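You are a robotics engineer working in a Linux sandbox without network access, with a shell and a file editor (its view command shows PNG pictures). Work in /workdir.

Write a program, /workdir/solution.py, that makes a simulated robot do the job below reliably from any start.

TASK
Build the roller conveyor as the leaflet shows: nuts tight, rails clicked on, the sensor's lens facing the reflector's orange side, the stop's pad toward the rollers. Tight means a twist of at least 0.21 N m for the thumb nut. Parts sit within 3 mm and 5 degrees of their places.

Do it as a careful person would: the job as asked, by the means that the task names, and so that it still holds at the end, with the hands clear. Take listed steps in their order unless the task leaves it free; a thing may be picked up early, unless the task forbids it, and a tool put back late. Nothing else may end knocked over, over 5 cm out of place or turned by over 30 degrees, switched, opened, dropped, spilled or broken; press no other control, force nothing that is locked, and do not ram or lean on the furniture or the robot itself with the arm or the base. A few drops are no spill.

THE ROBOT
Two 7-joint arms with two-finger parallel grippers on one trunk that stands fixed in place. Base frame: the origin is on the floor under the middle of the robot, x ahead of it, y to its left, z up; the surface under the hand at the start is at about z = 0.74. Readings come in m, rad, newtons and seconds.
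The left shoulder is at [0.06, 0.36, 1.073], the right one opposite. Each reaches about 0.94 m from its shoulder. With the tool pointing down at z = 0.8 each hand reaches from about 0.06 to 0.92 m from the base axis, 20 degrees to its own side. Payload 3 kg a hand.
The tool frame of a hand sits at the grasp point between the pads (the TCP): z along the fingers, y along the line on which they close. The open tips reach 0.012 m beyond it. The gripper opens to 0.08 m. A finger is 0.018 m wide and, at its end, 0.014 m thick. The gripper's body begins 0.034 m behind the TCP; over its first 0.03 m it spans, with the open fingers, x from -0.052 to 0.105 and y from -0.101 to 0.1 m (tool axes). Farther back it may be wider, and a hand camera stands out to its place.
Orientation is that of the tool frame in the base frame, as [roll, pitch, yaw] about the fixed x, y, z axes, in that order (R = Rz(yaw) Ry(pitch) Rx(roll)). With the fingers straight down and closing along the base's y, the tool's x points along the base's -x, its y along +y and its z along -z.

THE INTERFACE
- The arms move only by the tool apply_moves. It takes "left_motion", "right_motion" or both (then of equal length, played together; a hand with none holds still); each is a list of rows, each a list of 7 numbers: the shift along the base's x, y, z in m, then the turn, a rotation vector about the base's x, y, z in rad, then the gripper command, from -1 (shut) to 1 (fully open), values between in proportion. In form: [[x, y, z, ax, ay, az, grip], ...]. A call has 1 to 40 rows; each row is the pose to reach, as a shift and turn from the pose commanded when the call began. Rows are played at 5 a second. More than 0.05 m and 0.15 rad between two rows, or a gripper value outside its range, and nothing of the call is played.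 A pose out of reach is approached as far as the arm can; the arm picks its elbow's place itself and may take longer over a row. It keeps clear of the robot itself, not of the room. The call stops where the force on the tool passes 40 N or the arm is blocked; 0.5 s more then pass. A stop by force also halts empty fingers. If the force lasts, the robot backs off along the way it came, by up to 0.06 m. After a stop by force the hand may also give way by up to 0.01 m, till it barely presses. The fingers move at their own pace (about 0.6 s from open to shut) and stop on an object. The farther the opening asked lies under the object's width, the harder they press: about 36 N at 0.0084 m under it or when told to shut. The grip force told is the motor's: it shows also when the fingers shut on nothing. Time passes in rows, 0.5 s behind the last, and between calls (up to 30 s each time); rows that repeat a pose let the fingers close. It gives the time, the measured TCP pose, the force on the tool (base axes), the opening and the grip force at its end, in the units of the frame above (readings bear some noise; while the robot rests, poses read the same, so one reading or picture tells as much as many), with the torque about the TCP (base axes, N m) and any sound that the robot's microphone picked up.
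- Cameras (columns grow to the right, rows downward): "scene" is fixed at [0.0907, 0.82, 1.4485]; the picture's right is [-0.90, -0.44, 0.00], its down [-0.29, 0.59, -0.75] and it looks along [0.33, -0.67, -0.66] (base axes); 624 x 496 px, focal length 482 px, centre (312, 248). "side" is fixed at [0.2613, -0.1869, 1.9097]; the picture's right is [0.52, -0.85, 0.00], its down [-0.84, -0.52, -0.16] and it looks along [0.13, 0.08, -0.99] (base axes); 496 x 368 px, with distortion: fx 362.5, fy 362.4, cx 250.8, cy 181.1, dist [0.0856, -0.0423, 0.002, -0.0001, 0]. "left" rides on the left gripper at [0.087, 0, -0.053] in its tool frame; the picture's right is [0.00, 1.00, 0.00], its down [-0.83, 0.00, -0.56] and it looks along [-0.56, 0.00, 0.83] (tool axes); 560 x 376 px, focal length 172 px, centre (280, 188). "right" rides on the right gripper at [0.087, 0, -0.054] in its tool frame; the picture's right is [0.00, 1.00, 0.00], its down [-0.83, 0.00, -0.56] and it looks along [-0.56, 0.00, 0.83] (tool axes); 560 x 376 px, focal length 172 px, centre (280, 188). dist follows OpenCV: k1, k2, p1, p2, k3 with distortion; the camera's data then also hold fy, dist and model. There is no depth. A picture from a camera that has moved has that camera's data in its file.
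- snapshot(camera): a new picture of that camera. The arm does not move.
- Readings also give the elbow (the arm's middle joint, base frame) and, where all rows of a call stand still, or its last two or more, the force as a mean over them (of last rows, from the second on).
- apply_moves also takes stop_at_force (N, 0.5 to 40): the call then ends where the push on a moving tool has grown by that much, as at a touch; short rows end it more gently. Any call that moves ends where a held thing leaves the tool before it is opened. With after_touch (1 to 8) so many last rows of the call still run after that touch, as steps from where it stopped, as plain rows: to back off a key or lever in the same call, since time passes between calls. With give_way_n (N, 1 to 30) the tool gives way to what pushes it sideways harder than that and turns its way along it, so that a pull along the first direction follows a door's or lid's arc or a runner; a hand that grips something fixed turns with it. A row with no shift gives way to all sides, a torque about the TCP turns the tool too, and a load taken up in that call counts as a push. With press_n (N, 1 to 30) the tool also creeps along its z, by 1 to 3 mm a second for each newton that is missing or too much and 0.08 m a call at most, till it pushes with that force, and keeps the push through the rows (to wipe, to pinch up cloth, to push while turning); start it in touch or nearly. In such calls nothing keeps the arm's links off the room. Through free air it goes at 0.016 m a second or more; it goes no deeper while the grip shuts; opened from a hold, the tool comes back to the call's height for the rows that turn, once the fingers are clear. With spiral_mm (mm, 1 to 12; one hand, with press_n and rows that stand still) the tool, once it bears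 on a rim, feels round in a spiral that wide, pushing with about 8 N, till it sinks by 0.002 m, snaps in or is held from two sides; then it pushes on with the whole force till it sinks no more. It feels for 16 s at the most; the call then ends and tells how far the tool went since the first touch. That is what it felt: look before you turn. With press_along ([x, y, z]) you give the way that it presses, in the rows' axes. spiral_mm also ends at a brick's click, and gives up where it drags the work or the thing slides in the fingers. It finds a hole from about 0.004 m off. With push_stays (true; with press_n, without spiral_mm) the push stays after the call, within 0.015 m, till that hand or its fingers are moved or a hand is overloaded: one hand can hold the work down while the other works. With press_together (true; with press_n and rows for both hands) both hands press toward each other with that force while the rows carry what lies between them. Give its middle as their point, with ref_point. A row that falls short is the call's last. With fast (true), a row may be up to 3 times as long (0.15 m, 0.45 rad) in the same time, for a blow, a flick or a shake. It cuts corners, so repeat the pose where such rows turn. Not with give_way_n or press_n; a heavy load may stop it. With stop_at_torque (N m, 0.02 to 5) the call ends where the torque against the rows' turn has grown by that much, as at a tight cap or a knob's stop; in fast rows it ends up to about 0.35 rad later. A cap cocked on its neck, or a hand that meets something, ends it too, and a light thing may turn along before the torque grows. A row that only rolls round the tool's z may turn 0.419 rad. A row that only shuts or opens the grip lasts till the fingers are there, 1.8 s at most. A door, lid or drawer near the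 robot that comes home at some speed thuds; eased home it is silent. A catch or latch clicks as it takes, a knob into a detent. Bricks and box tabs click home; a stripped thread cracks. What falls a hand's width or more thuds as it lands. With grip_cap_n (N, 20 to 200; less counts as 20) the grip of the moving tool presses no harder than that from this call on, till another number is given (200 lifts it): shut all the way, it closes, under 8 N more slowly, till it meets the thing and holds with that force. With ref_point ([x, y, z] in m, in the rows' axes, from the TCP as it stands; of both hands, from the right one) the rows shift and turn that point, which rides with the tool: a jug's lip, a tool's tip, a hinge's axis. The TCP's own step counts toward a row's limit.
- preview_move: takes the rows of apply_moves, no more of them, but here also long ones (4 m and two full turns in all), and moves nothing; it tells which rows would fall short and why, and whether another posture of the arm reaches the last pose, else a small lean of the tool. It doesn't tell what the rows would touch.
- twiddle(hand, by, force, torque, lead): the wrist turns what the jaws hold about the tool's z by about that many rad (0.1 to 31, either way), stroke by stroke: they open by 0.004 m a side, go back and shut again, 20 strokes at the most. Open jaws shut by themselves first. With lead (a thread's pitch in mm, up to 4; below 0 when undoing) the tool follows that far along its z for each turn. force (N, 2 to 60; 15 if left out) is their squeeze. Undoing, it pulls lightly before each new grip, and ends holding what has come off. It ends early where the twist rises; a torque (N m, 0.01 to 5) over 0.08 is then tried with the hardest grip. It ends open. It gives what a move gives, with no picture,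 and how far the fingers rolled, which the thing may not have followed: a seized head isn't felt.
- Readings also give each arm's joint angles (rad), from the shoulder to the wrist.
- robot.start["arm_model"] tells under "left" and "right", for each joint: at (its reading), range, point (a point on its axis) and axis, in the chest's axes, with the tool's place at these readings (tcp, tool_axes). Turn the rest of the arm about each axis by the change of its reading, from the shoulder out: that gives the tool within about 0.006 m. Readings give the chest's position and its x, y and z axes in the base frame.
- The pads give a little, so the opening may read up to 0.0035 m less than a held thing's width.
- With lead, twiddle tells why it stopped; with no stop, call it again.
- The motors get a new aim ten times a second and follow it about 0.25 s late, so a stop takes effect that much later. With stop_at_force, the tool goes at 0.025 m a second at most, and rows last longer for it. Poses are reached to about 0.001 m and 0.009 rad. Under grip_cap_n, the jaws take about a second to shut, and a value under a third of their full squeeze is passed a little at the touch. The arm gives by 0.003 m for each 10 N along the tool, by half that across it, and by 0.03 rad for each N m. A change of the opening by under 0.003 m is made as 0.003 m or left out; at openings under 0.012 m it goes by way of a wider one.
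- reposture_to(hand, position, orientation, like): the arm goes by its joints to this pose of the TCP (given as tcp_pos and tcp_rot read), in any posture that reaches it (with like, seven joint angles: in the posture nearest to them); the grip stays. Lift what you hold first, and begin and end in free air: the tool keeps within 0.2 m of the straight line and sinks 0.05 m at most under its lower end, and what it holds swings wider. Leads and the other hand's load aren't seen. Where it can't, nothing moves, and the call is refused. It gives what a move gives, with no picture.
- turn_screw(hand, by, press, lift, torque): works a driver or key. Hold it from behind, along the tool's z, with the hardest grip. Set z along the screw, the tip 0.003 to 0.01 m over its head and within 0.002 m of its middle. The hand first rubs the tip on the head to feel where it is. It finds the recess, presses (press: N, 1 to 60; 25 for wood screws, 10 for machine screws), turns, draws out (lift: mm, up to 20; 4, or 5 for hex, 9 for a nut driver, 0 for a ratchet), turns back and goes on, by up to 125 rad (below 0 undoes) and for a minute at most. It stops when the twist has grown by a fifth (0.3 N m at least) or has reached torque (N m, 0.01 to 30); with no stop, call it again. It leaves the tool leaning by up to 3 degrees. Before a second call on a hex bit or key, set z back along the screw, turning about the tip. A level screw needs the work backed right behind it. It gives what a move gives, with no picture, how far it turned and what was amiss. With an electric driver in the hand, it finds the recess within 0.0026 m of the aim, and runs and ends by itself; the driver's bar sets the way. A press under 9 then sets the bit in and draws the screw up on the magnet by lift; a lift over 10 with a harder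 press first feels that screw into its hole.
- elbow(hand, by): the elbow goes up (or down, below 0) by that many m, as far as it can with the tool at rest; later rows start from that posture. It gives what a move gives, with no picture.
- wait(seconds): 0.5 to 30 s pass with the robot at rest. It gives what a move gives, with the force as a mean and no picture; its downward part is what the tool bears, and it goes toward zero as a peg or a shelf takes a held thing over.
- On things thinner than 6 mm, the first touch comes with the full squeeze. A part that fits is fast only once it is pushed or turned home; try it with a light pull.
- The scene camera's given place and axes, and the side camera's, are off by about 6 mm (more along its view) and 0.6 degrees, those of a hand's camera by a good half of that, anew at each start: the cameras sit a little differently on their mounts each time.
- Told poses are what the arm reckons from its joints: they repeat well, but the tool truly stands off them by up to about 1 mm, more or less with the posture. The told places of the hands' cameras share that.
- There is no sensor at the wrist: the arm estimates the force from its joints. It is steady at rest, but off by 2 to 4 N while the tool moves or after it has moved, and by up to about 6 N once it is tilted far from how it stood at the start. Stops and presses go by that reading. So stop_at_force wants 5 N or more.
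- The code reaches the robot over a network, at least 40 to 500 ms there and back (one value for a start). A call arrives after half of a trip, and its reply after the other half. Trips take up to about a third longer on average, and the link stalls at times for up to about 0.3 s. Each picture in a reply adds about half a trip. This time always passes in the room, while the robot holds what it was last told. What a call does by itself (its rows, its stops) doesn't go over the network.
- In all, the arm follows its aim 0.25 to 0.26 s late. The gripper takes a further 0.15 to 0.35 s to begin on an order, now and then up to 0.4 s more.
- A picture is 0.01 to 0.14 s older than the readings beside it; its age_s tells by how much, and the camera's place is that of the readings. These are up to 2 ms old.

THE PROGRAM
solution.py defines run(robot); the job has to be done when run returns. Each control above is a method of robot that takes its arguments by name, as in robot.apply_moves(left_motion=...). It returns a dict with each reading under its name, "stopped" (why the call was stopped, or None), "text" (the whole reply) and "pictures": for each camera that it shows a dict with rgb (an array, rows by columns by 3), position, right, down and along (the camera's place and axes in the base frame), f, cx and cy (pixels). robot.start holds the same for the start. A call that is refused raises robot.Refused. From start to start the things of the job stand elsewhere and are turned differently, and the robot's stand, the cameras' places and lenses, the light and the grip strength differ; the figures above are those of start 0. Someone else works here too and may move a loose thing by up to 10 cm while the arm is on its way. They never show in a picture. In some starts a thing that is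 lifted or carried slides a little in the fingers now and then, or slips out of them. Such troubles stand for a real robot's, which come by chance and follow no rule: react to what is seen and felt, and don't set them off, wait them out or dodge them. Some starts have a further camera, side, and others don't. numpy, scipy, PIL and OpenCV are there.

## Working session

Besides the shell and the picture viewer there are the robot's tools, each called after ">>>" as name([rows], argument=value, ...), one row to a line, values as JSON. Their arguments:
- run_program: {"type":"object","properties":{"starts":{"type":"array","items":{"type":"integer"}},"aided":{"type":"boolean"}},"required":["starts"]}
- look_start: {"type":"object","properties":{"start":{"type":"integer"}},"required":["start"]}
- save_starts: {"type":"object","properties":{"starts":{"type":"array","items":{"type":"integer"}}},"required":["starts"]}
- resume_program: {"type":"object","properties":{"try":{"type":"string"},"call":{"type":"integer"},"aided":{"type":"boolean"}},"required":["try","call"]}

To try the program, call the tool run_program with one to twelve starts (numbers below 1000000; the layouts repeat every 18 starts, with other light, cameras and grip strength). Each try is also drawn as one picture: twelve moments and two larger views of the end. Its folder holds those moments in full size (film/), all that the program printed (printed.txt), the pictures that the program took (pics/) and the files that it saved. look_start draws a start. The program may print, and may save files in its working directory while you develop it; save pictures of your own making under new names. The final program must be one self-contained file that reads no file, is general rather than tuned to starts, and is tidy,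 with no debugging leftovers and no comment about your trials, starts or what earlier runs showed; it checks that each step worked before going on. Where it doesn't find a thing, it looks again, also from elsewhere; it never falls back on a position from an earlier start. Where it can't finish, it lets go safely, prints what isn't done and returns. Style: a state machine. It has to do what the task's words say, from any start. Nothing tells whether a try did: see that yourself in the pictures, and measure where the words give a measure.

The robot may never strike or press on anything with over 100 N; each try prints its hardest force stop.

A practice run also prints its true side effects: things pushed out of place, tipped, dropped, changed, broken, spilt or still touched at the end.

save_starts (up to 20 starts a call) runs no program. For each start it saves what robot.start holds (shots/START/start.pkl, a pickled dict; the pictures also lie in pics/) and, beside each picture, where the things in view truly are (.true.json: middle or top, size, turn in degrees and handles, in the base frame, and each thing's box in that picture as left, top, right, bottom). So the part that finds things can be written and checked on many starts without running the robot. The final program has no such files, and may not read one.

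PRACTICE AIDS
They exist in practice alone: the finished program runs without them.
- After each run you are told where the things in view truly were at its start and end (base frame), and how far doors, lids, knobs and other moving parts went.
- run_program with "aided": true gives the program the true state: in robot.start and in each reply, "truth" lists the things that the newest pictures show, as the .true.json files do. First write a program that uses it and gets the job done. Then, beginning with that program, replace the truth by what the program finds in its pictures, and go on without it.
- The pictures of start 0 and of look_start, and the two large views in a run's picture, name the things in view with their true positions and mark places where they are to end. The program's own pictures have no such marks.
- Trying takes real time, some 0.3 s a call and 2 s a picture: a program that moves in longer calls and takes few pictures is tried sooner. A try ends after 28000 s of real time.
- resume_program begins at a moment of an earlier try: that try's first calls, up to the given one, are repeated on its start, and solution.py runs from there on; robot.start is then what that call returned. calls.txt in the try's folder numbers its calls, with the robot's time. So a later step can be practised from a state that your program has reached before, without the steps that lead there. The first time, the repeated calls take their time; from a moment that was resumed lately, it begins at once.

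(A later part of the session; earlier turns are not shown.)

```bash
cd /workdir; cat src/55_find.py src/60_world.py
```

```text
# ---------------------------------------------------------------- where things may be

class Overhead:
    """Several views laid over each other on one level; near and steep views count most."""

    def __init__(self, views, area, z, step, steepness=8):
        self.grid, self.step = np.float32(level_grid(*area, z, step)), step
        self.views, self.pixels, self.weights = views, [], []
        for view in views:
            distance = norm(self.grid - np.float32(view.eye))
            self.pixels.append(np.float32(view.project(self.grid)))
            shown = (sample(view.open, self.pixels[-1]) > 0.9) & (view.eye[2] > z + 15)
            self.weights.append(np.float32(shown * ((view.eye[2] - z) / distance) ** steepness * (250 / distance) ** 2))
        self.cover = sum(self.weights)

    def mean(self, layers):
        return sum(weight * layer for weight, layer in zip(self.weights, layers)) / (self.cover + 0.002)

    def colour(self, *names):
        return self.mean(sample(sum(view.colours[name] for name in names), pixels)
                         for view, pixels in zip(self.views, self.pixels))

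    def greys(self):
        return (sample(view.grey, pixels) / view.white.mean() for view, pixels in zip(self.views, self.pixels))

    def streaks(self):
        """As complex numbers: how streaked each place is, and twice the streaks' direction."""
        slopes = (cv2.Sobel(grey, -1, 0, 1) + 1j * cv2.Sobel(grey, -1, 1, 0) for grey in self.greys())
        return self.mean(-slope ** 2 / (abs(slope) ** 2 + (0.35 * self.step) ** 2) for slope in slopes)

    def outside(self, boxes, within=0.0):
        """1 where none of the boxes comes within that height of this level, else 0."""
        mask = np.ones(self.grid.shape[:2], np.float32)
        standing = abs(boxes.middles[:, 2] - self.grid[0, 0, 2]) < boxes.spans[:, 2] + within
        for corners in (boxes[standing].corners() - self.grid[0, 0]) / self.step:
            cv2.fillConvexPoly(mask, cv2.convexHull(np.int32(corners[:, 1::-1].round())), 0)
        return mask

    def peaks(self, layer_at, pattern, reach, yaws, least, apart):
        """Where and at which yaw a pattern (a function of complex places) suits a layer: (strength, pose) for each."""
        steps = np.arange(-(reach // self.step), reach // self.step + 1) * self.step
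        best, turned = np.zeros((2, *self.grid.shape[:2]), np.float32)
        for yaw in yaws:
            kernel = np.float32(pattern((steps[:, None] + 1j * steps) * np.exp(-1j * yaw)))
            strength = cv2.filter2D(np.float32(layer_at(yaw)), -1, kernel / kernel[kernel > 0].sum(),
                                    borderType=cv2.BORDER_CONSTANT)
            turned[strength > best] = yaw
            best = np.maximum(best, strength)
        tops = np.nonzero((best == ndimage.maximum_filter(best, int(apart / self.step))) & (best > least))
        return [(best[at], flat(*self.grid[at], turned[at])) for at in zip(*tops)]

    def bars(self, layer_at, length, width, turns, least):
        def pattern(places):
            beyond = np.maximum(abs(places.real) - length / 2, abs(places.imag) - width / 2)
            return 1.4 * ramp(beyond, 1, -1) - 0.4 * ramp(beyond, 8, 6)
        return self.peaks(layer_at, pattern, length / 2 + 10, np.arange(turns) * np.pi / turns, least, 18)


def strongest(found, count):
    return [pose for _, pose in sorted(found, key=lambda pair: -pair[0])[:count]]


def distinct(poses, apart):
    """The poses without those that put everything within a hand's width about where an earlier one does."""
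    marks = [apply(pose, 80 * np.eye(4, 3)) for pose in poses]
    return [pose for k, pose in enumerate(poses) if all(norm(marks[k] - old).max() > apart for old in marks[:k])]


def stray_holes(view):
    """The pixels of small dark spots in the view that are not holes of the plate."""
    image = np.log(view.rgb[..., 2] + np.float32(10))
    depth = cv2.GaussianBlur(image, (0, 0), 3.0) - cv2.GaussianBlur(image, (0, 0), 1.3)
    depth = cv2.resize(depth * view.open, None, fx=3, fy=3, interpolation=cv2.INTER_CUBIC)
    pixels = (np.argwhere((depth == ndimage.maximum_filter(depth, 13)) & (depth > 0.025))[:, ::-1] - 1) / 3
    return pixels[cKDTree(view.project(PLATE.holes)).query(pixels)[0] > 1.3]


def grown_lattice(pixels, seed, steps):
    """Which of the pixels go on with the lattice that has these two steps at the seed, and their numbers in it."""
    mapping = np.linalg.inv(np.r_[np.c_[steps.T, seed], [EZ]])
    for radius, slack in ((1.8, 0.25), (3, 0.2), (5, 0.15), (8, 0.12), (13, 0.12), (24, 0.12)):
        numbers = cv2.perspectiveTransform(pixels[None], mapping)[0]
        good = (norm(numbers) < radius) & (norm(numbers - numbers.round()) < slack)
        good[good] = (norm(numbers[good, None] - numbers[good]) < 1.7).sum(1) > 2
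        mapping = cv2.findHomography(pixels[good], numbers[good].round())[0] if good.sum() > 6 else None
        if mapping is None:
            break
    return good, numbers[good].round()


def lattices(view):
    """Patches of holes at the kit's pitch on any plane: for each its pose (z toward the camera) and holes' places."""
    pixels = stray_holes(view)
    free, tree = np.ones(len(pixels), bool), cKDTree(pixels)
    for k in range(len(pixels) if len(pixels) > 20 else 0):
        steps = pixels[tree.query(pixels[k], 9)[1][1:]] - pixels[k]
        steps = steps[norm(steps[:, None] + steps).min(1) < 0.2 * norm(steps)]
        crossing = np.flatnonzero(abs(unit(steps) @ unit(steps[:1]).T) < 0.85)
        if not free[k] or not len(crossing):
            continue
        good, numbers = grown_lattice(pixels, pixels[k], steps[[0, crossing[0]]])
        if len(numbers) < 18:
            continue
        free &= ~good
        # Seen aslant, a diagonal may have been taken for a side.
        shears = [np.array([[1, a, 0], [b, 1, 0]]) for a, b in ((0, 0), (1, 0), (-1, 0), (0, 1), (0, -1))]
        misfit, pose, places = min(((*view.resect(PITCH * numbers @ shear, pixels[good]), PITCH * numbers @ shear)
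                                    for shear in shears), key=lambda found: found[0])
        if misfit < 0.8:
            yield pose, places


def frame_guesses(views, taken):
    """Poses that put the flange's holes on a patch of holes in one view and suit the edges in that view best."""
    flange, poses = SOLIDS["frame"][0], []
    attitudes = [turn(k * np.pi / 2 * EZ) @ turn(over * EX) for k in range(4) for over in (0, np.pi)]
    for view in views:
        for plane, places in lattices(view):
            ways = [shift(*places[norm(places).argmin()]) @ attitude @ shift(*-hole)
                    for attitude in attitudes for hole in flange.holes]
            counts = np.array([flange.boxes.hold(apply(inv(way), places), 1).sum() for way in ways])
            ways = [plane @ way for way, count in zip(ways, counts) if count > max(16, 0.93 * counts.max())]
            poses += strongest([(edge_support(SOLIDS["frame"], way, [view], taken), way) for way in ways
                                if HULLS["frame"].moved(way).lowest() > TABLE - 16], 4)
    return distinct(poses, 3)


def bar_guesses(kind, views, area, taken, heights):
    found = []
    for z in heights:
        level = Overhead(views, area, z, 1.5 if kind == "steel roller" else 2.5)
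        free = level.outside(taken)
        if kind == "steel roller":
            streaks = level.streaks() * free * (1 - 0.7 * level.colour("table", "blue"))
            found += level.bars(lambda yaw: (streaks * np.exp(-2j * yaw)).real, 76, 17, 24, 0.12)
        else:
            layer = level.colour(SOLIDS[kind][0].colour) * free
            length, width, turns = {"rail": (299, 14, 120), "nut": (24, 24, 1), "rubber roller": (76, 20, 24)}[kind]
            found += level.bars(lambda yaw: layer, length, width, turns, 0.3)
    return strongest(found, len(heights) * (24 if kind == "steel roller" else 5))


def roller_likeness(kind, view, axes):
    """How much the view looks like such a roller along each row of points."""
    pixels = view.project(axes)
    if kind == "steel roller":
        x, y = unit(pixels[:, -1] - pixels[:, 0]).T
        likeness = (sample(view.grain, pixels) * np.c_[x * x - y * y, 2 * x * y][:, None]).sum(2)
    else:
        likeness = sample(cv2.blur(view.colours["black"], (9, 9)), pixels)
    return np.maximum(np.where(sample(view.open, pixels) > 0.9, likeness, 0.25).mean(1), 0.05)


def propped_guesses(kind, views, area):
    """Poses of a roller that has one end on the plate and leans on the conveyor."""
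    found = []
    for slope in np.arange(19, 85, 8) * DEG:
        middles = level_grid(area[0], area[1] + 1, 4 + 53 * np.sin(slope), 4.5).reshape(-1, 1, 3)
        for yaw in np.arange(0, 2 * np.pi, 0.17 / np.cos(slope)):
            way = turn(yaw * EZ) @ turn(-slope * EY)
            axes = middles + np.linspace(-30, 30, 5)[:, None] * way[:3, 0]
            agreed = np.prod([roller_likeness(kind, view, axes) for view in views], 0)
            found.append((agreed.max(), shift(*middles[agreed.argmax(), 0]) @ way))
    return strongest(found, len(found))


def post_guesses(kind, views, area, taken):
    """Poses that put the post's head where its colour shows in all views at once."""
    head = SOLIDS[kind][0]
    front_colours = {solid.colour for solid in SOLIDS[kind][2:]}
    grids, layers = [], []
    for z in np.arange(TABLE + 9, 70, 10):
        level = Overhead(views, area, z, 3.0, steepness=0)
        own, front = level.colour(head.colour.replace("white", "plain")), level.colour(*front_colours)
        # Orange shows on the reflector alone, whereas the other fronts are as dark as many things.
        telling = 1 + 5 * front if kind == "reflector" else np.minimum(3 * own, 1) ** 4
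        agreed = np.minimum(own + front, 1) ** 4 * telling
        agreed *= level.outside(taken.grown(6)) * ramp(level.cover - np.max(level.weights, 0), 0.2, 1)
        layers.append(cv2.blur(agreed, (4, 4)) - cv2.blur(agreed, (17, 17)) if kind == "reflector"
                      else cv2.GaussianBlur(agreed, (0, 0), 5))
        grids.append(level.grid)
    layers, grids = ndimage.gaussian_filter(np.array(layers), 0.7), np.array(grids)
    tops = (layers == ndimage.maximum_filter(layers, (5, 11, 11))) & (layers > max(0.1, 0.6 * layers.max()))
    ground, poses = Boxes.join([taken, TABLE_SLAB]), []
    # A place may be the head's middle or, since a stem looks as white as the reflector, lie near the foot.
    ways = [attitude @ shift(*-head.boxes.middles[0]) for attitude in POST_ATTITUDES]
    ways += [attitude @ shift(z=-10) for attitude in POST_ATTITUDES[2:] if kind == "reflector"]
    for place, centred in itertools.product(strongest(list(zip(layers[tops], grids[tops])), 6), ways):
        # It may also be the top that shows there, or the post may lie on the ground below.
        heights = (place[2], place[2] + 2 - head.boxes.moved(centred).highest(),
                   ground.tops(place[None])[0] - HULLS[kind].moved(centred).lowest())
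        poses += [pose @ turn(yaw * DEG * EZ) @ centred
                  for pose in distinct([shift(*place[:2], z) for z in heights], 3) for yaw in range(0, 360, 30)]
    return poses


def guesses(kind, views, area, taken, heights):
    if kind == "frame":
        return frame_guesses(views, taken)
    if kind in POSTS:
        return post_guesses(kind, views, area, taken)
    return bar_guesses(kind, views, area, taken, heights)


def covered(views, taken, narrowest):
    """The patches of the table top that something other than the taken boxes covers, as points."""
    level = Overhead(views, TABLE_TOP, TABLE, 3.0)
    mask = np.uint8((level.colour("table") < 0.3) & (level.cover > 0.003)) * np.uint8(level.outside(taken, 100))
    for how, size in ((cv2.MORPH_OPEN, narrowest), (cv2.MORPH_CLOSE, 30)):
        mask = cv2.morphologyEx(mask, how, np.ones((size // 3 | 1,) * 2, np.uint8))
    count, labels = cv2.connectedComponents(mask)
    patches = [level.grid[labels == label] for label in range(1, count)]
    return sorted((patch for patch in patches if len(patch) > 350), key=len, reverse=True)


def leaflet_at(x, y, yaw, half_width):
    return Block((-2, 120), half_width, (0, 310)).boxes.moved(flat(x, y, TABLE, yaw) @ turn(LEAFLET_LEAN * EY))


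def find_leaflet(views):
    """The leaning leaflet as an obstacle: the largest covered patch beyond the plate; or None."""
    patches = covered(views, Block((-400, 135), 700, 50).boxes, 45)
    if not patches or np.ptp(patches[0][:, 1]) < 300:
        return None
    x, y = patches[0][:, :2].T
    columns = np.unique(y[abs(y - np.median(y)) < 130])
    slope, offset = theilslopes([x[y == column].min() for column in columns], columns)[:2]
    foot = y[x - offset - slope * y < 25]
    middle = (foot.min() + foot.max()) / 2
    return leaflet_at(offset + slope * middle, middle, -np.arctan(slope), np.ptp(foot) / 2 + 6)


def find_clutter(views, taken):
    """Boxes round whatever else lies on the table, strip by strip."""
    strips = [strip for patch in covered(views, taken, 6)
              for strip in np.array_split(patch[patch[:, 1].argsort(), :2], np.ptp(patch[:, 1]) // 20 + 1)]
    heights = TABLE, TABLE + CLUTTER_HEIGHT
    return boxes_of(Block(*zip(strip.min(0) - 3, strip.max(0) + 3), heights) for strip in strips)


# ---------------------------------------------------------------- what is known of the bench

STOCK = {"frame": 2, "rail": 2, "rubber roller": 2, "sensor": 1, "stop": 1, "nut": 2, "steel roller": 6, "reflector": 1}
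LEEWAY = {"frame": (5, 5, 2.5, 2, 1, 3), "rail": (6, 3, 4, 1, 1.5, 1.5), "nut": (4, 4, 4, 18, 18, 0.01)} | {
    kind: (9, 4, 1, 0.01, 2, 6) for kind in ROLLERS} | {kind: (5, 5, 5, 12, 12, 16) for kind in POSTS}
STANDING_LEEWAY = {"nut": (4, 4, 4, 2, 2, 0.01)} | {kind: (5, 5, 5, 0.5, 0.5, 20) for kind in POSTS}
PROPPED_LEEWAY = (7, 4, 4, 0.01, 6, 6)
GRASP_LEEWAY, SLIDE_LEEWAY = (0.8, 0.5, 0.6, 0.3, 0.8, 0.3), (4, 0.3, 5, 0.1, 6, 0.1)
LOW_HEIGHTS, ALL_HEIGHTS = (-1, 9), (-1, 9, 33, 56)
PLAUSIBLE, CONVINCING, CLEAR = 0.19, 0.27, 0.35
MOST_DARING = 3.0


class Part:
    def __init__(self, kind, pose, merit=1.0):
        self.kind, self.pose, self.merit = kind, pose, merit

    @property
    def convincing(self):
        return self.merit > CONVINCING

    @property
    def middle(self):
        return apply(self.pose, SOLIDS[self.kind][0].boxes.middles[0])

    @property
    def boxes(self):
        return HULLS[self.kind].moved(self.pose)

    def doubles(self, other):
        """Whether the two are likely one and the same thing, taken to be at different heights."""
        beside = other.body.moved(shift(z=self.middle[2] - other.middle[2]))
        return (self.kind == other.kind and self.body.clearance(beside) < -min(5, 1.5 * beside.halves.min())
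                and (self.kind == "nut" or abs(self.pose[:3, 0] @ other.pose[:3, 0]) > 0.9))

    @property
    def tumbled(self):
        return self.kind not in ROLLERS and tilt_of(self.pose) > 25 * DEG

    @property
    def propped(self):
        return self.kind in ROLLERS and abs(self.pose[2, 0]) > np.sin(15 * DEG)

    @property
    def body(self):
        """The main solid, without what may be stuck into other things."""
        return SOLIDS[self.kind][0].boxes.moved(self.pose)


def nearest_views(views, place, count):
    showing = [view for view in views if view.shows(place[None])[0]]
    return sorted(showing, key=lambda view: norm((view.eye - place) * (1.5, 1.5, 1)))[:count]


def merit_of(kind, pose, views, others):
    """How convincingly the views show such a part in this pose."""
    solids = SOLIDS[kind]
    merit = edge_support(solids, pose, views, others) * np.sqrt(colour_support(solids, pose, views, others))
    if kind == "steel roller":
        return merit * streak_support(pose, views, others)
    if kind == "reflector" and (face := colour_support(SHADED_REFLECTOR, pose, views, others)) > 0.7:
        # Its orange face tells it even where its sides are too shaded to look white.
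        return max(merit, face * edge_support(SHADED_REFLECTOR[:2], pose, views, others))
    # The plate's holes and edges lend some support to any frame that is supposed to lie over it.
    return merit - 0.15 * (kind == "frame")


def match(kind, pose, views, others, doubt):
    """The merit and pose of the best match near a guess; doubt scales how far off the guess may be."""
    standing = kind in STANDING_LEEWAY and abs(pose[2, 2]) > 0.985
    leeway = PROPPED_LEEWAY if Part(kind, pose).propped else (STANDING_LEEWAY if standing else LEEWAY)[kind]
    leeway = np.multiply(leeway, doubt)
    reaches = {"frame": (2, 1)}.get(kind, np.geomspace(7 * doubt, 1.2, 3))
    if kind in LYING:
        pose, leeway, reaches = hunt(SOLIDS[kind], pose, views, others, leeway), leeway / 2, (1,)
    pose = fit(SOLIDS[kind], pose, views, others, leeway, reaches)
    return merit_of(kind, pose, views, others), pose


def right_way_up(pose, views, others, odds):
    """A rail's pose, rolled over if its groove shows on the other side by more than the odds."""
    rolled = pose @ turn(np.pi * EX)
    own, other = (edge_support(RAIL_MARKS, way, views, others) for way in (pose, rolled))
    return rolled if other > odds * own else pose


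def examine(kind, pose, views, others, doubt):
    """Like match, in the nearest views; in full doubt it also tries whether the part has tumbled."""
    views = nearest_views(views, Part(kind, pose).middle, 5)
    merit, pose = match(kind, pose, views, others, doubt)
    may_lean = pose[2, 2] > 0.9 and merit > 0.8 * PLAUSIBLE
    if doubt < 1 or kind not in TUMBLES or merit < PLAUSIBLE / 2 or kind in POSTS and not may_lean:
        return merit, pose
    level = shift(*place_of(pose)) if kind == "nut" else pose
    found = [(merit, pose)] + [match(kind, level @ tumble, views, others, 1.0) for tumble in TUMBLES[kind]]
    found += [match(kind, pose, views, others, 0.6) for pose in strongest(found, 4)]
    merit, pose = max(found, key=lambda pair: pair[0] * (1.12 if pair[1][2, 2] > 0.997 else 1))
    return merit, right_way_up(pose, views, others, 1.5 ** pose[2, 2]) if kind == "rail" else pose


def examine_held(kind, held, view, odds):
    """How a part sits in the tool frame: as it was taken, unless a slide explains the picture better by the odds."""
    solids, pose, pivot = SOLIDS[kind], view.tool @ held, inv(held)
    stayed, slid = (fit(solids, guess, [view], NOTHING, GRASP_LEEWAY, (1.5, 1, 0.7), pivot)
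                    for guess in (pose, hunt(solids, pose, [view], NOTHING, SLIDE_LEEWAY, pivot)))
    matt = [solid for solid in solids if solid.colour != "metal"] or solids
    better = edge_support(matt, slid, [view], NOTHING) > odds * edge_support(matt, stayed, [view], NOTHING)
    return inv(view.tool) @ (slid if better else stayed)


def settled(kind, pose, ground):
    """The ways in which a lying part comes to rest near this pose: on its body alone, or on its pins too."""
    if tilt_of(pose) > 30 * DEG or Part(kind, pose).propped:
        return [pose]
    found, level = [], flat(*place_of(pose), heading_of(pose))
    half, radius, slopes = SOLIDS[kind][0].boxes.spans[:, 0].max(), -HULLS[kind].lowest(), np.linspace(-0.4, 0.4, 161)
    for length in {half, HULLS[kind].corners()[..., 0].max()}:
        along = np.linspace(1 - length, length - 1, int(length))
        tops = ground.tops(apply(level, along[:, None] * EX + 10 * EZ)) + np.where(abs(along) < half, radius, 2.5)
        heights = (tops - slopes[:, None] * along).max(1)
        best = (heights + abs(slopes)).argmin()
        lying = shift(z=heights[best] - pose[2, 3]) @ level @ turn(-np.arctan(slopes[best]) * EY)
        found += [lying] * all(abs(lying - other).max() > 0.05 for other in found)
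    return found


def rests(kind, pose, others, slack):
    """Whether a part in this pose neither hovers nor sinks into anything."""
    part = Part(kind, pose)
    return min(part.body.clearance(others), part.boxes.lowest() - TABLE, -part.boxes.clearance(others)) > -slack


class World:
    """The parts that have been seen, the jobs that they serve, and what else stands about."""

    def __init__(self):
        self.parts, self.doubts, self.mirages, self.jobs = [], [], [], leaflet_jobs()
        self.daring = 0.0
        # Until the leaflet has been found, all the room behind the plate is left to it.
        self.leaflet, self.clutter = leaflet_at(150, 0, 0, 330), NOTHING

    @property
    def loose(self):
        return [part for part in self.parts if all(job.part is not part for job in self.jobs)]

    def known(self, *but):
        return Boxes.join([FIXTURES, self.leaflet] + [part.boxes for part in self.parts if part not in but])

    def ground(self):
        return Boxes.join([self.known(), TABLE_SLAB])

    def obstacles(self, *but):
        return Boxes.join([self.known(*but).grown(-self.daring), self.clutter.grown(-6 * self.daring), TABLE_SLAB])

    def add(self, part):
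        for other in self.parts:
            if other.kind == part.kind and other.body.clearance(part.body) < -8:
                self.forget(other)
        self.parts.append(part)
        for job in self.jobs:
            if job.part is None and job.takes(part):
                job.part, part.pose = part, job.seat if part.kind in ROLLERS else part.pose

    def forget(self, part):
        self.parts = [other for other in self.parts if other is not part]
        for job in self.jobs:
            if job.part is part:
                job.part = None

    def grow_bolder(self, parts):
        """No way was found to these parts: margins shrink, and then the parts themselves come into doubt."""
        for part in parts if self.daring else ():
            if not part.convincing:
                self.forget(part)
                self.mirages.append(part)
            elif self.daring < MOST_DARING:
                self.doubts.append(part)
        self.daring = min(2 * self.daring + 0.4, MOST_DARING)

    def missing(self, kind):
        return STOCK[kind] - min(STOCK[kind], sum(part.kind == kind for part in self.parts))

    def lookalikes(self, part, views):
        """Poses that are easily confused with the part's: a frame's shifted by some holes, a roller's at its slots."""
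        if part.kind == "frame":
            return [pose for pose in frame_guesses(views, self.known(part)) if Part(part.kind, pose).doubles(part)]
        seats = [job.seat for job in self.jobs if job.kind in ROLLERS and part.kind in ROLLERS]
        return [seat @ perch for seat in seats if norm(place_of(seat) - part.middle) < 16 for perch in PERCHES]

    def sighting(self, part, views, doubt):
        """The part as these views show it near its last known pose."""
        poses, others = [part.pose] + self.lookalikes(part, views), self.known(part)
        own, *rivals = (examine(part.kind, pose, views, others, doubt) for pose in poses)
        merit, pose = max([own] + [rival for rival in rivals if rival[0] > 1.15 * own[0]], key=lambda pair: pair[0])
        return Part(part.kind, pose, merit)

    def candidates(self, kind, views, area, heights):
        others, ground = self.known(), self.ground()
        poses, found = guesses(kind, views, area, others, heights), []
        if kind in ROLLERS and self.missing(kind) and self.jobs[0].part:
            built = np.clip(area, (-115, -175), (115, 175))
            propped = propped_guesses(kind, nearest_views(views, np.r_[built.mean(0), 0], 4), built)
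            poses += itertools.islice((pose for pose in propped if rests(kind, pose, ground, 8)), 10)
        for doubts in ((1.0, 0.4) if kind in ROLLERS else (1.0,), (1.0,), (0.4,)):
            if kind in LYING:
                poses = [lying for pose in poses for lying in settled(kind, pose, ground)]
            found += [examine(kind, pose, views, others, doubt)
                      for pose in poses if rests(kind, pose, ground, 16) for doubt in doubts]
            poses = strongest([pair for pair in found if rests(kind, pair[1], ground, 6)], 3 + 4 * self.missing(kind))
        return sorted((pair for pair in found if rests(kind, pair[1], ground, 3)), key=lambda pair: -pair[0])

    def is_new(self, part):
        """Whether a find is neither at odds with a known part nor one that has proved false from nearer."""
        false = any(part.doubles(old) and part.merit < old.merit + 0.1
                    and (part.merit < CLEAR or norm(part.middle - old.middle) < 4) for old in self.mirages)
        return part.body.clearance(self.known()) > -3 and not any(map(part.doubles, self.parts)) and not false

    def find_missing(self, views, area, heights, strays=(), rivals=()):
        """Adds missing parts that outdo the rivals, and any clear find of the stray kinds; weak ones stay in doubt."""
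        for kind in [kind for kind in STOCK if self.missing(kind) or kind in strays]:
            least = max([PLAUSIBLE] + [rival.merit for rival in rivals if rival.kind == kind])
            for merit, pose in self.candidates(kind, views, area, heights):
                part = Part(kind, pose, merit)
                wanted = merit > least if self.missing(kind) else kind in strays and merit > CLEAR
                if wanted and self.is_new(part):
                    self.add(part)
                    self.doubts += [part] * (not part.convincing)

    def review(self, sought, views):
        """Takes in what close views show of a sought part; parts round it that they do not bear out come into doubt."""
        reach = 130 + np.ptp(sought.boxes.corners(), axis=(0, 1)).max() / 2
        area = np.clip([sought.middle[:2] - reach, sought.middle[:2] + reach], *TABLE_TOP)
        self.forget(sought)
        faint = [part for part in self.loose if sum(view.watches(part.middle, self.known(part)) for view in views) > 1
                 and self.sighting(part, views, 0.3).merit < PLAUSIBLE]
        seen = self.sighting(sought, views, 1.0)
        seated = any(job.takes(seen) for job in self.jobs if job.part is None)
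        possible = seated or self.is_new(seen) and rests(seen.kind, seen.pose, self.ground(), 3)
        if possible and seen.convincing or seated and seen.merit > PLAUSIBLE:
            self.add(seen)
        before, strays = list(self.parts), {part.kind for part in self.loose} & {*ROLLERS}
        self.find_missing(views, area, ALL_HEIGHTS, strays, [seen] if possible else [])
        faint += [part for part in self.parts if part not in before and norm((part.middle - sought.middle)[:2]) > 90]
        if possible and seen.merit > PLAUSIBLE and self.missing(seen.kind) and not any(map(seen.doubles, self.parts)):
            self.add(seen)
        if seen not in self.parts and not sought.convincing:
            self.mirages.append(sought)
        self.doubts += faint
```

```bash
cd /workdir; cat src/90_machine.py; cat dev/patch.py
```

```text
# ---------------------------------------------------------------- the state machine

# Where the left hand's camera looks from (place, yaw, pitch); the right one's are mirrored.
PLATE_LOOKS = (((-20, 30, 227), 0, 20), ((-20, 50, 207), -90, 30), ((30, 40, 177), -160, 0),
               ((-20, 150, 157), -90, -20), ((-80, -30, 172), 45, 0), ((-130, 40, 157), 0, -20))
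TABLE_LOOKS = tuple(((x, y, 237), 0, pitch) for x, pitch, ys in ((50, 20, (120, 295, 470)), (-160, 30, (470, 295, 120)))
                    for y in ys)
CLOSE_LOOKS = ((-50, -75, 175), (-115, 0, 175), (-50, 75, 175))
DRIFT_LEEWAY = (0.7, 0.7, 0.5, 0.1, 0.1, 0.15)
TOUCH, RAIL_PUSH, NUT_TWIST = 11, 32, 0.32
NUT_STROKES, NUT_PINCH = 24, 22.5
MOST_FAILURES = 12


class Builder:
    """Each state is a method that does one step, checks it and returns the next state."""

    def __init__(self, robot):
        readings, self.sounds = dict(robot.start), set()
        self.arms = [Arm(robot, readings, self.sounds, hand) for hand in HANDS]
        self.world = World()
        self.planner = Planner(self.world, self.arms)
        self.ready, self.snagged, self.false_starts, self.inspections = False, False, 0, 0
        self.views = []
        self.job = self.step = self.held = self.target = self.sought = None

    def run(self):
        state = self.find_plate
        while state:
            try:
                state = state()
            except (StepFailed, ValueError, cv2.error) as failure:  # a fit, too, may break down on a poor picture
                print(f"{state.__name__}: {failure}")
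                state = self.recover if state != self.retire else None
        undone = [job.name for job in self.world.jobs if not job.done]
        print("Not done: " + ", ".join(undone) if undone else "The conveyor is built.")

    # ------------------------------------------------------------ helpers

    def use(self, arm):
        """Gives the bench to this arm; the other one goes to its rest."""
        for other in self.arms:
            if other is not arm and norm(gap_between(other.aim, other.resting_pose)) > 30:
                other.travel(other.resting_pose, self.world.obstacles())
        self.planner.busy = arm
        return arm

    def tour(self, arm, looks):
        for eye, yaw, pitch in looks:
            yield self.use(arm).look_from(np.multiply(eye, (1, arm.side, 1)), yaw * arm.side, pitch,
                                          self.world.obstacles())

    def look_around(self, place):
        """Close views of a place on the bench, by the arm that gets there more easily."""
        place = place * (1, 1, 0)
        arm = self.use(min(self.arms, key=lambda arm: abs(norm((arm.shoulder - place) * (1, 1.5, 0)) - 400)
                           - 150 * (arm is self.planner.busy)))
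        return [arm.look_from(place + offset, 0, 5, self.world.obstacles()) for offset in CLOSE_LOOKS]

    def resolve_doubts(self):
        """Looks for each part that is in doubt where it should be, and round about."""
        world, reviewed = self.world, []
        while world.doubts and len(reviewed) < 12:
            part = world.doubts.pop(0)
            if not any(old.kind == part.kind and norm(old.middle - part.middle) < 15 for old in reviewed):
                reviewed.append(part)
                world.review(part, self.look_around(part.middle))
        world.doubts = []

    def may_go_on(self):
        return all(job.failures < MOST_FAILURES for job in self.world.jobs)

    def load(self):
        return [HULLS[self.step.part.kind].moved(self.held)]

    def holds_part(self):
        return self.step.hold.fills(self.step.arm.width)

    def withdraw(self, arm):
        arm.follow(arm.line(arm.aim, backed_off(arm.aim, HOVER), 14))

    # ------------------------------------------------------------ getting to know the bench

    def find_plate(self):
        for arm in self.arms:
            arm.bench = shift(z=SURFACE - TABLE)
            if self.false_starts:
                arm.go(tool_pose(arm.shoulder + (410 + 45 * self.false_starts, -190 * arm.side, -60)))
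        plate = locate_plate([arm.look() for arm in self.arms])
        if plate is None:
            raise StepFailed("the plate is not in view")
        for arm in self.arms:
            arm.bench = arm.bench @ plate
        return self.calibrate

    def calibrate(self):
        """Each arm looks over its half of the table and measures the plate's hole grid in its own reckoning."""
        self.views = []
        for arm in self.arms:
            arm.bench = self.arms[0].bench
            views = list(self.tour(arm, PLATE_LOOKS + TABLE_LOOKS))
            arm.bench, arm.mount = calibration(views, arm.bench)
            self.views += views
        if norm(gap_between(*(arm.bench for arm in self.arms))[:3]) > 8:
            raise StepFailed("the arms do not agree on where the plate is")
        return self.take_stock

    def take_stock(self):
        world = self.world
        world.leaflet = find_leaflet(self.views) or world.leaflet
        world.find_missing(self.views, TABLE_TOP, LOW_HEIGHTS)
        world.clutter = find_clutter(self.views, world.known().grown(12))
        self.ready = True
        world.doubts.sort(key=lambda part: part.middle[1])
        self.resolve_doubts()
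        if any(map(world.missing, STOCK)):
            self.search_table()
        world.clutter = find_clutter(self.views, world.known().grown(12))
        return self.choose

    def search(self):
        self.resolve_doubts()
        return self.search_table if any(map(self.world.missing, STOCK)) else self.choose

    def search_table(self):
        """Goes over the table again, lower and from other places, until nothing is missing."""
        views, chance = [], np.random.default_rng(round(self.arms[0].readings["clock"]))
        for arm in sorted(self.arms, key=lambda arm: arm is not self.planner.busy):
            looks = [(np.add(eye, (*chance.uniform(-40, 40, 2), -40)), yaw, pitch)
                     for eye, yaw, pitch in PLATE_LOOKS[:1] + TABLE_LOOKS]
            views += self.tour(arm, looks)
            self.world.find_missing(views, TABLE_TOP, ALL_HEIGHTS)
            self.resolve_doubts()
            if not any(map(self.world.missing, STOCK)):
                break
        else:
            self.world.mirages = []
        return self.choose

    def choose(self):
        self.job, self.step = next((job for job in self.world.jobs if not job.done), None), None
        if not self.may_go_on():
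            return self.retire
        if any(arm.wound_up for arm in self.arms):
            return self.unwind
        if self.world.doubts:
            return self.search
        if self.job is None:
            return self.inspect
        if not self.job.part and all(part.kind != self.job.kind for part in self.world.loose):
            self.job.failures += 2
            return self.search_table
        self.step = self.planner.next_step(self.job)
        self.job.failures += 0.2
        if self.step.arm is not self.planner.busy:
            self.use(self.step.arm)
            if isinstance(self.step, Move) and not self.planner.first_in_reach([self.step]):
                return self.choose
        if isinstance(self.step, Fastening):
            return self.screw if self.job.kind == "nut" else self.press
        return self.approach

    # ------------------------------------------------------------ moving one part

    def approach(self):
        """Looks at the part from aside and from just above the grasp."""
        arm, part, obstacles = self.step.arm, self.step.part, self.world.obstacles()
        hover = backed_off(self.step.pick, HOVER)
        yaw = yaw_of(hover @ DOWN)
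        eyes = apply(flat(*part.middle[:2], part.boxes.highest(), yaw), [(-110, -50, 125), (-110, 50, 125)])
        views = [arm.look_from(min(eyes, key=lambda eye: abs(norm(eye - arm.shoulder) - 500)), yaw / DEG, 5, obstacles)]
        arm.opening = self.step.opening
        arm.travel(hover, obstacles)
        seen = self.world.sighting(part, views + [arm.look()], 0.5)
        faint = 0.85 * PLAUSIBLE if part.kind == "steel roller" else max(PLAUSIBLE, 0.8 * part.merit)
        if seen.merit < faint and (part.kind == "frame" or not seen.convincing):
            self.sought = part
            self.world.mirages.append(part)
            raise StepFailed(f"the {part.kind} is not where it was")
        moved = norm(seen.boxes.corners() - part.boxes.corners()).max()
        part.pose, part.merit = seen.pose, seen.merit
        if moved > 7:
            return self.choose
        return self.grasp if isinstance(self.step, Move) else self.nudge

    def grasp(self):
        move, tool = self.step, self.step.pick
        arm, part = move.arm, move.part
        self.sought = part
        arm.go(backed_off(tool, np.clip(part.boxes.highest() + TIP + 6 - tool[2, 3], 24, HOVER)))
        if arm.feel(tool, TOUCH) > 2.5:
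            raise StepFailed(f"the fingers met something at the {part.kind}")
        arm.grip(0)
        if not self.holds_part():
            arm.grip(move.opening)
            self.world.mirages.append(part)
            raise StepFailed(f"the fingers did not close on the {part.kind}")
        self.planner.vacated[part.kind] += [part.middle] * (move.job is None)
        self.world.forget(part)
        # The jaws square the part up between them; along the pads it stays where it was.
        slide = place_of(inv(arm.pose) @ tool) * (1, 0, 1)
        self.held, self.snagged = shift(*slide) @ inv(move.hold.tool), False
        return self.carry

    def carry(self):
        arm = self.use(self.step.arm)
        arm.travel(raised(self.step.goal @ inv(self.held), 30), self.world.obstacles(), self.load())
        return self.align

    def align(self):
        """Sees how the part sits in the fingers and how the hand stands to the plate."""
        arm, kind = self.step.arm, self.step.part.kind
        view = arm.look()
        if not self.holds_part():
            raise StepFailed(f"the {kind} has slipped")
        before = self.load()[0].corners()
        if not self.step.hold.rough:
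            self.held = examine_held(kind, self.held, view, 1.15 if self.snagged else 3)
        slid = norm(self.load()[0].corners() - before).max()
        hiding = Boxes.join([self.world.known()[1:], self.load()[0].moved(view.tool)])
        plate = fit([PLATE], np.eye(4), [view], hiding, DRIFT_LEEWAY, (1.5, 1)) if self.step.snug else np.eye(4)
        self.target = plate @ self.step.goal @ inv(self.held)
        return self.carry if slid > 8 else self.hand_over if self.step.aloft else self.set_down

    def hand_over(self):
        """The other hand takes the part crosswise, and so turns it by a quarter."""
        giver, obstacles = self.step.arm, self.world.obstacles()
        part = Part(self.step.part.kind, giver.pose @ self.held)
        move = self.planner.take_over(part, giver, self.job)
        if move is None:
            raise StepFailed(f"no way found to take over the {part.kind}")
        taker = move.arm
        taker.opening = move.opening + 10
        taker.travel(backed_off(move.pick, 150), obstacles)
        taker.go(backed_off(move.pick, 30))
        if taker.feel(move.pick, TOUCH) < 4:
            taker.grip(0)
        if not move.hold.fills(taker.width):
            taker.grip(move.opening + 10)
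            taker.go(backed_off(move.pick, 150))
            raise StepFailed(f"the other hand did not get the {part.kind}")
        self.step, self.held = move, inv(move.hold.tool)
        giver.grip(giver.width + 24)
        giver.go(backed_off(giver.aim, 150))
        return self.carry

    def set_down(self):
        """Lowers the part until it rests; if it is held up on a rim, feels round for the way in, or aims anew."""
        arm, kind, snug = self.step.arm, self.step.part.kind, self.step.snug
        hanging = snug and kind in ROLLERS
        slack = 2.5 if hanging else 3.7
        arm.go(raised(self.target, 20))
        for beyond in (0,) if hanging else (4, 8, 12):
            short = arm.feel(raised(self.target, -beyond), TOUCH, 3) - beyond
            if short + beyond > 1.2:
                break
        if snug and slack < short < 19 and self.holds_part():
            arm.bear_down([arm.aim] * 3, spiral_mm=4)
        if not self.holds_part():
            raise StepFailed(f"the {kind} has slipped")
        miss = place_of(arm.pose) - place_of(self.target)
        if snug and (miss[2] > slack or norm(miss[:2]) > 6):
            if self.snagged:
                raise StepFailed(f"the {kind} does not go into its place")
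            self.snagged = True
            return self.carry
        if hanging and miss[2] < -2:
            arm.go(raised(arm.aim, -miss[2]))
        return self.release

    def release(self):
        move = self.step
        move.arm.grip(move.release)
        self.held, self.sought = None, Part(move.part.kind, move.goal)
        if move.job:
            move.job.fast = False
            self.sought.pose = raised(move.job.seat, move.job.drop * (move.job.kind == "nut"))
        self.withdraw(move.arm)
        return self.check

    def check(self):
        move, arm = self.step, self.step.arm
        views = [arm.look()]
        if move.job and move.job.kind in ROLLERS:
            # Whether both ends have dropped into their slots shows only from aside.
            arm.travel(shift(y=55 * arm.side) @ arm.aim, self.world.obstacles())
            views.append(arm.look())
        seen = self.world.sighting(self.sought, views, 0.4)
        if seen.convincing and (move.job is None or move.job.takes(seen)):
            self.world.add(seen)
        else:
            self.world.doubts.append(self.sought)
        self.sought, self.world.daring, arm.knocks = None, 0, 0
        return self.choose

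    def nudge(self):
        """Slides a part that cannot be grasped into the open; where it has got to is seen afterwards."""
        _, arm, part, tool, way, on_top, _ = self.step
        self.planner.nudges[tuple(np.sign(way))] += 1
        self.sought = part
        touched = arm.feel(raised(tool, -8 * on_top), TOUCH, 3) > 1
        if touched != on_top:
            raise StepFailed(f"the fingertips did not come down as planned at the {part.kind}")
        if on_top:
            arm.bear_down(arm.line(arm.aim, shift(*way) @ arm.aim, 6))
        else:
            arm.feel(shift(*way) @ tool, TOUCH)
        part.pose = shift(*(place_of(arm.pose) - place_of(tool))[:2]) @ part.pose
        return self.back_away

    # ------------------------------------------------------------ making parts fast

    def stroke(self, count):
        """Turns the nut on with light pinches that slip once it is down."""
        _, arm, tool, _ = self.step
        sweep = [swivelled(tool, angle) for angle in np.linspace(STROKE, -STROKE, 5)]
        poses = sweep + sweep[-1:] + sweep[::-1] + sweep[:1]
        openings = [NUT_PINCH] * 6 + [STROKE_OPENING] * 6
        for _ in range(0, count, 3):
            if arm.play(poses * 3, openings * 3, fast=True):
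                arm.grip(STROKE_OPENING)
                break

    def screw(self):
        _, arm, tool, job = self.step
        arm.opening = STROKE_OPENING
        arm.travel(raised(swivelled(tool, STROKE), HOVER), self.world.obstacles())
        self.sought = job.part
        if arm.feel(swivelled(tool, STROKE), TOUCH) > 2.5:
            raise StepFailed("the fingers met something at the nut")
        self.stroke(round(NUT_STROKES * np.clip((job.part.pose[2, 3] - NUT_TIGHT + 1) / job.drop, 0, 1)))
        tight = 0
        for _ in range(10):
            arm.go(swivelled(tool, 20 * DEG))
            reply = arm.call("twiddle", hand=arm.hand, by=0.7, lead=1, force=60, torque=NUT_TWIST)
            arm.told_aim = arm.told_pose
            tight = tight + 1 if "torque asked" in str(reply["stopped"]) else 0
            if tight == 2:
                job.fast, job.part.pose, self.sought = True, job.seat, None
                self.withdraw(arm)
                return self.choose
            if not tight:
                arm.go(swivelled(tool, STROKE))
                self.stroke(3)
        raise StepFailed(f"the {job.name} does not come tight")

    def press(self):
        _, arm, tool, job = self.step
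        arm.opening = 0
        arm.travel(raised(tool, 25), self.world.obstacles())
        arm.go(raised(tool, 4))
        arm.feel(raised(tool, -18), RAIL_PUSH, 1.2)
        self.withdraw(arm)
        job.fast = any("snap" in sound or "click" in sound for sound in self.sounds)
        self.sounds.clear()
        if not job.fast:
            self.sought = job.part
            raise StepFailed(f"the {job.name} did not click")
        return self.choose

    # ------------------------------------------------------------ the end, and mishaps

    def inspect(self):
        """Looks over the rails, which lock the rest in, and the posts; one that is out of place is fitted again."""
        self.inspections += 1
        views = [view for y in (-110, 110) for view in self.look_around(np.array([0, y, 0]))]
        for job in self.world.jobs:
            if job.kind in ("rail", *POSTS) and self.inspections < 3:
                seen = self.world.sighting(job.part, views, 0.4)
                if seen.merit < PLAUSIBLE or not job.takes(seen):
                    self.world.doubts.append(job.part)
        self.resolve_doubts()
        return self.retire if all(job.done for job in self.world.jobs) else self.choose

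    def recover(self):
        if not self.ready:
            self.false_starts += 1
            return self.find_plate if self.false_starts < 4 else None
        (self.job or self.world.jobs[-1]).failures += 1
        if self.held is None:
            self.planner.setbacks += [(self.step.arm, self.step.pick)] if self.step else []
        elif self.holds_part():
            self.planner.setbacks.append((self.step.arm, self.step.put))
            return self.put_back if self.step.job or self.step.aloft else self.put_down
        else:
            self.sought = Part(self.step.part.kind, self.step.arm.pose @ self.held)
        self.step = self.held = None
        return self.back_away if self.sought and self.may_go_on() else self.choose

    def unwind(self):
        arm = max(self.arms, key=lambda arm: (arm.wound_up, arm is self.planner.busy))
        self.use(arm).unwind(self.world.obstacles())
        if arm.wound_up:
            raise StepFailed(f"the {arm.hand} arm does not unwind")
        return self.choose

    def put_back(self):
        """Takes a part that cannot be fitted back to the table."""
        job, refuge = self.step.job, self.planner.refuge(self.step)
        self.world.doubts += [Part(job.kind, job.seat)] if job else []
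        self.step = refuge or self.step
        return self.carry if refuge else self.put_down

    def put_down(self):
        """Lowers the held part onto whatever is under it."""
        arm, held, self.held = self.step.arm, self.held, None
        self.sought = Part(self.step.part.kind, arm.aim @ held)
        arm.feel(raised(arm.aim, TABLE - self.sought.boxes.lowest()), TOUCH)
        self.sought.pose = arm.pose @ held
        return self.back_away

    def back_away(self):
        arm = self.planner.busy
        if arm.opening < arm.width - 1:
            arm.grip(min(arm.width + 8, FULL_OPENING))
        arm.feel(backed_off(arm.aim, 25), 2 * TOUCH)
        self.world.doubts.append(self.sought)
        self.sought = None
        return self.search

    def retire(self):
        self.use(None)


def run(robot):
    Builder(robot).run()


# ================= DEV ONLY =================
import pickle,time,re,traceback,builtins,base64,zlib
np.set_printoptions(precision=1,suppress=True,linewidth=200)
_L=[];_S={'n':0,'pic':0,'truth':None,'b':None,'clock':0,'rec':[],'snaps':{}}
_NAMES={'side frame':'frame','thumb nut':'nut','guide rail':'rail','light sensor':'sensor','end stop':'stop'}
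_CENTRE={'frame':(0,-27.5,26),'sensor':(2.5,0,42),'reflector':(0,0,42),'stop':(3,0,35)}
def _log(*a):
    _L.append(' '.join(map(str,a)))
def print(*a):
    _log('PRINT',*a);_S.setdefault('prints',[]).append('#%d '%_S['n']+' '.join(map(str,a))[:110])
def _terr(kind,pose):
    if not _S['truth']: return ''
    b=_S['b'];o=np.round(b.arms[0].bench[:3,3]/10)*10;o[2]=752.7
    c=apply(pose,_CENTRE.get(kind,(0,0,0)))
    T=[(c-(np.multiply(t['centre'],1000)-o),t) for t in _S['truth'] if _NAMES.get(t['name'],t['name'])==kind]
    if not T: return 'notruth'
    e,t=min(T,key=lambda p:norm(p[0]));return 'terr%s yaw%s tilt%s'%(e,t['yaw'],t['tilt'])
def _pt(p): return '%s y%.1f t%.1f'%(p[:3,3],yaw_of(p)/DEG,np.arccos(np.clip(p[2,2],-1,1))/DEG)
def _tt(p): return _pt(p@DOWN)
def _g(a,b): return gap_between(a,b)/(1,1,1,DEG,DEG,DEG)
def _wrap(cls,name):
    def deco(f):
        o=getattr(cls,name)
        def g(self,*a,**k): return f(o,self,*a,**k)
        g.__name__=name;setattr(cls,name,g)
    return deco
@_wrap(Arm,'call')
def _(o,self,control,**k):
    r=o(self,control,**k);_S['n']+=1;_S['clock']=r.get('clock',_S['clock'])
    if r.get('pictures'): _S['pic']+=1;_S['truth']=r.get('truth');_S['truth']=_S['truth']['things'] if isinstance(_S['truth'],dict) else _S['truth']
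    if self.hand+'_joint angles' in r: _S['rec'].append(('joints',_S['n'],self.hand,r[self.hand+'_joint angles'],self.told_pose,r[self.hand+'_elbow']))
    if control=='reposture_to': _log('   REPOSTURE')
    if control=='twiddle': _log('   twiddle',r.get('fingers rolled'),r.get('strokes'),r['stopped'],'T',r[self.hand+'_wrist_torque'])
    elif control=='preview_move':
        if 'fall short' in r['text']: _log('   preview',r['text'][:200])
    elif r.get('stopped') or r.get('heard'): _log('   #%d'%_S['n'],'STOP',str(r.get('stopped'))[:90],'heard',r.get('heard'),'F',r[self.hand+'_ft_force'],_tt(self.pose))
    return r
@_wrap(Arm,'look')
def _(o,self):
    v=o(self);v.n=_S['n'];_S['rec'].append(('view',v.n,self.hand,v.told_tool,v.opening,_S['truth']));return v
@_wrap(Arm,'feel')
def _(o,self,goal,*a,**k):
    r=o(self,goal,*a,**k);_log('   feel #%d left %.1f'%(_S['n'],r),'err',_g(goal,self.pose),'F',self.readings[self.hand+'_ft_force'],'w%.1f'%self.width);return r
@_wrap(Arm,'bear_down')
def _(o,self,*a,**k):
    p=self.pose;t=_S['clock'];r=o(self,*a,**k);_log('   spiral',_g(p,self.pose),'%.0fs'%(_S['clock']-t),self.readings['stopped']);return r
@_wrap(World,'sighting')
def _(o,self,part,views,doubt):
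    r=o(self,part,views,doubt);_log('   sight',part.kind,[v.n for v in views],'m%.2f'%r.merit,_pt(r.pose),'d',_g(part.pose,r.pose),_terr(r.kind,r.pose))
    _S['rec'].append(('sight',_S['state'],part.kind,part.pose,[v.n for v in views],doubt,r.pose,r.merit,[(p.kind,p.pose) for p in self.parts if p is not part]));return r
@_wrap(World,'find_missing')
def _(o,self,views,area,heights,*a):
    n=list(self.parts);t=time.process_time();o(self,views,area,heights,*a)
    _S['rec'].append(('find',[v.n for v in views],area,heights,[(p.kind,p.pose) for p in n]))
    for p in self.parts:
        if p not in n: _log('   found',p.kind,'m%.2f'%p.merit,_pt(p.pose),_terr(p.kind,p.pose))
    _log('   missing',{k:self.missing(k) for k in STOCK if self.missing(k)},'%.0fs'%(time.process_time()-t))
@_wrap(Planner,'next_step')
def _(o,self,job):
    t=time.process_time();st=o(self,job)
    if isinstance(st,Move):
        g=grasps_of(st.part.kind)[st.grasp]
        _log('== #%d t%d'%(_S['n'],_S['clock']),job.name,'|',st.part.kind,'fit' if st.job else 'ASIDE',st.arm.hand,_tt(st.part.pose@st.spin@g.tool),st.opening,'->',_tt(st.goal@g.tool),st.release,'cost %.1f'%st.cost,'%.0fs'%(time.process_time()-t))
    else: _log('== #%d t%d'%(_S['n'],_S['clock']),job.name,type(st).__name__,getattr(st,'way',''),st.arm.hand,_tt(st.pick),'%.1f'%st.cost)
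    return st
def _snapshot(b):
    w=b.world
    return dict(parts=[(p.kind,p.pose.tolist(),float(p.merit)) for p in w.parts],jobs=[(w.parts.index(j.part) if j.part else None,bool(j.fast)) for j in w.jobs],
      leaflet={k:v.tolist() for k,v in w.leaflet.__dict__.items()},clutter={k:v.tolist() for k,v in w.clutter.__dict__.items()},
      arms=[(a.bench.tolist(),a.mount.tolist(),a.told_aim.tolist(),float(a.opening)) for a in b.arms],busy=b.arms.index(b.planner.busy) if b.planner.busy else 0)
def _restore(b,d):
    w=b.world;w.parts=[Part(k,np.array(p),m) for k,p,m in d['parts']]
    for j,(i,f) in zip(w.jobs,d['jobs']): j.part,j.fast=None if i is None else w.parts[i],f
    w.leaflet,w.clutter=(Boxes.join([Boxes(**{k:np.array(v) for k,v in d[n].items()})] if d[n]['halves'] else []) for n in('leaflet','clutter'))
    for a,(be,m,t,op) in zip(b.arms,d['arms']): a.bench,a.mount,a.told_aim,a.opening=np.array(be),np.array(m),np.array(t),op
    b.planner.busy=b.arms[d['busy']];b.ready=True
def _state(name):
    @_wrap(Builder,name)
    def _(o,self):
        _S['b']=self;_S['state']=name
        if name=='find_plate' and RESUME and not self.ready:
            d=min(RESUME,key=lambda d:abs(d['clock']-self.arms[0].readings['clock']));_restore(self,d);_S['n']=d['n'];return self.choose
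        if name=='choose':
            _S['snaps'][_S['n']]=dict(_snapshot(self),n=_S['n'],clock=_S['clock']);_log('.. choose #%d'%_S['n'],*[np.array(self.arms[0].readings[h+'_joint angles']) for h in HANDS])
            if len(_S['snaps'])>STEPS or time.time()-_S['t0']>LIMIT: _log('DEV STOP');return None
        if name in('put_back','put_down','unwind','search','search_table','recover','inspect','take_stock','retire'): _log(' >',name,'#%d'%_S['n'])
        h=self.held;r=o(self)
        if name=='grasp': _log('   grip w%.1f'%self.step.arm.width,'g',self.step.arm.readings[self.step.arm.hand+'_finger_force'])
        if name=='align':
            k=self.step.part.kind;a=self.step.arm
            _log('   align #%d'%_S['n'],'held d',_g(h,self.held),'drift',_g(self.step.goal,self.target@self.held),'prior',_terr(k,a.pose@h),'post',_terr(k,inv(self.target@self.held@inv(self.step.goal))@a.pose@self.held).split('yaw')[0])
            _S['rec'].append(('align',k,_S['n'],h,self.held,self.step.goal,self.target,bool(self.step.job),[(p.kind,p.pose) for p in self.world.parts]))
        return r
for _n in 'find_plate calibrate take_stock search search_table choose approach grasp carry align set_down release check screw press inspect recover back_away retire put_back put_down unwind nudge'.split():
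    if hasattr(Builder,_n): _state(_n)
_run=run
def run(robot):
    _S['t0']=time.time()
    try: _run(robot)
    except BaseException: _log(traceback.format_exc());builtins.print(traceback.format_exc()[-600:])
    builtins.print('calls',_S['n'],'pics',_S['pic'],'sim',_S['clock'],'real %.0f cpu %.0f'%(time.time()-_S['t0'],time.process_time()),len(_S.get('prints',[]))-1,'fails',*_S.get('prints',[])[-1:])
    open('log.txt','w').write('\n'.join(_L)+'\n')
    pickle.dump(dict(rec=_S['rec'],snaps=_S['snaps'],cal={a.hand:(a.bench,a.mount) for a in _S['b'].arms}),open('rec.pkl','wb'))
```

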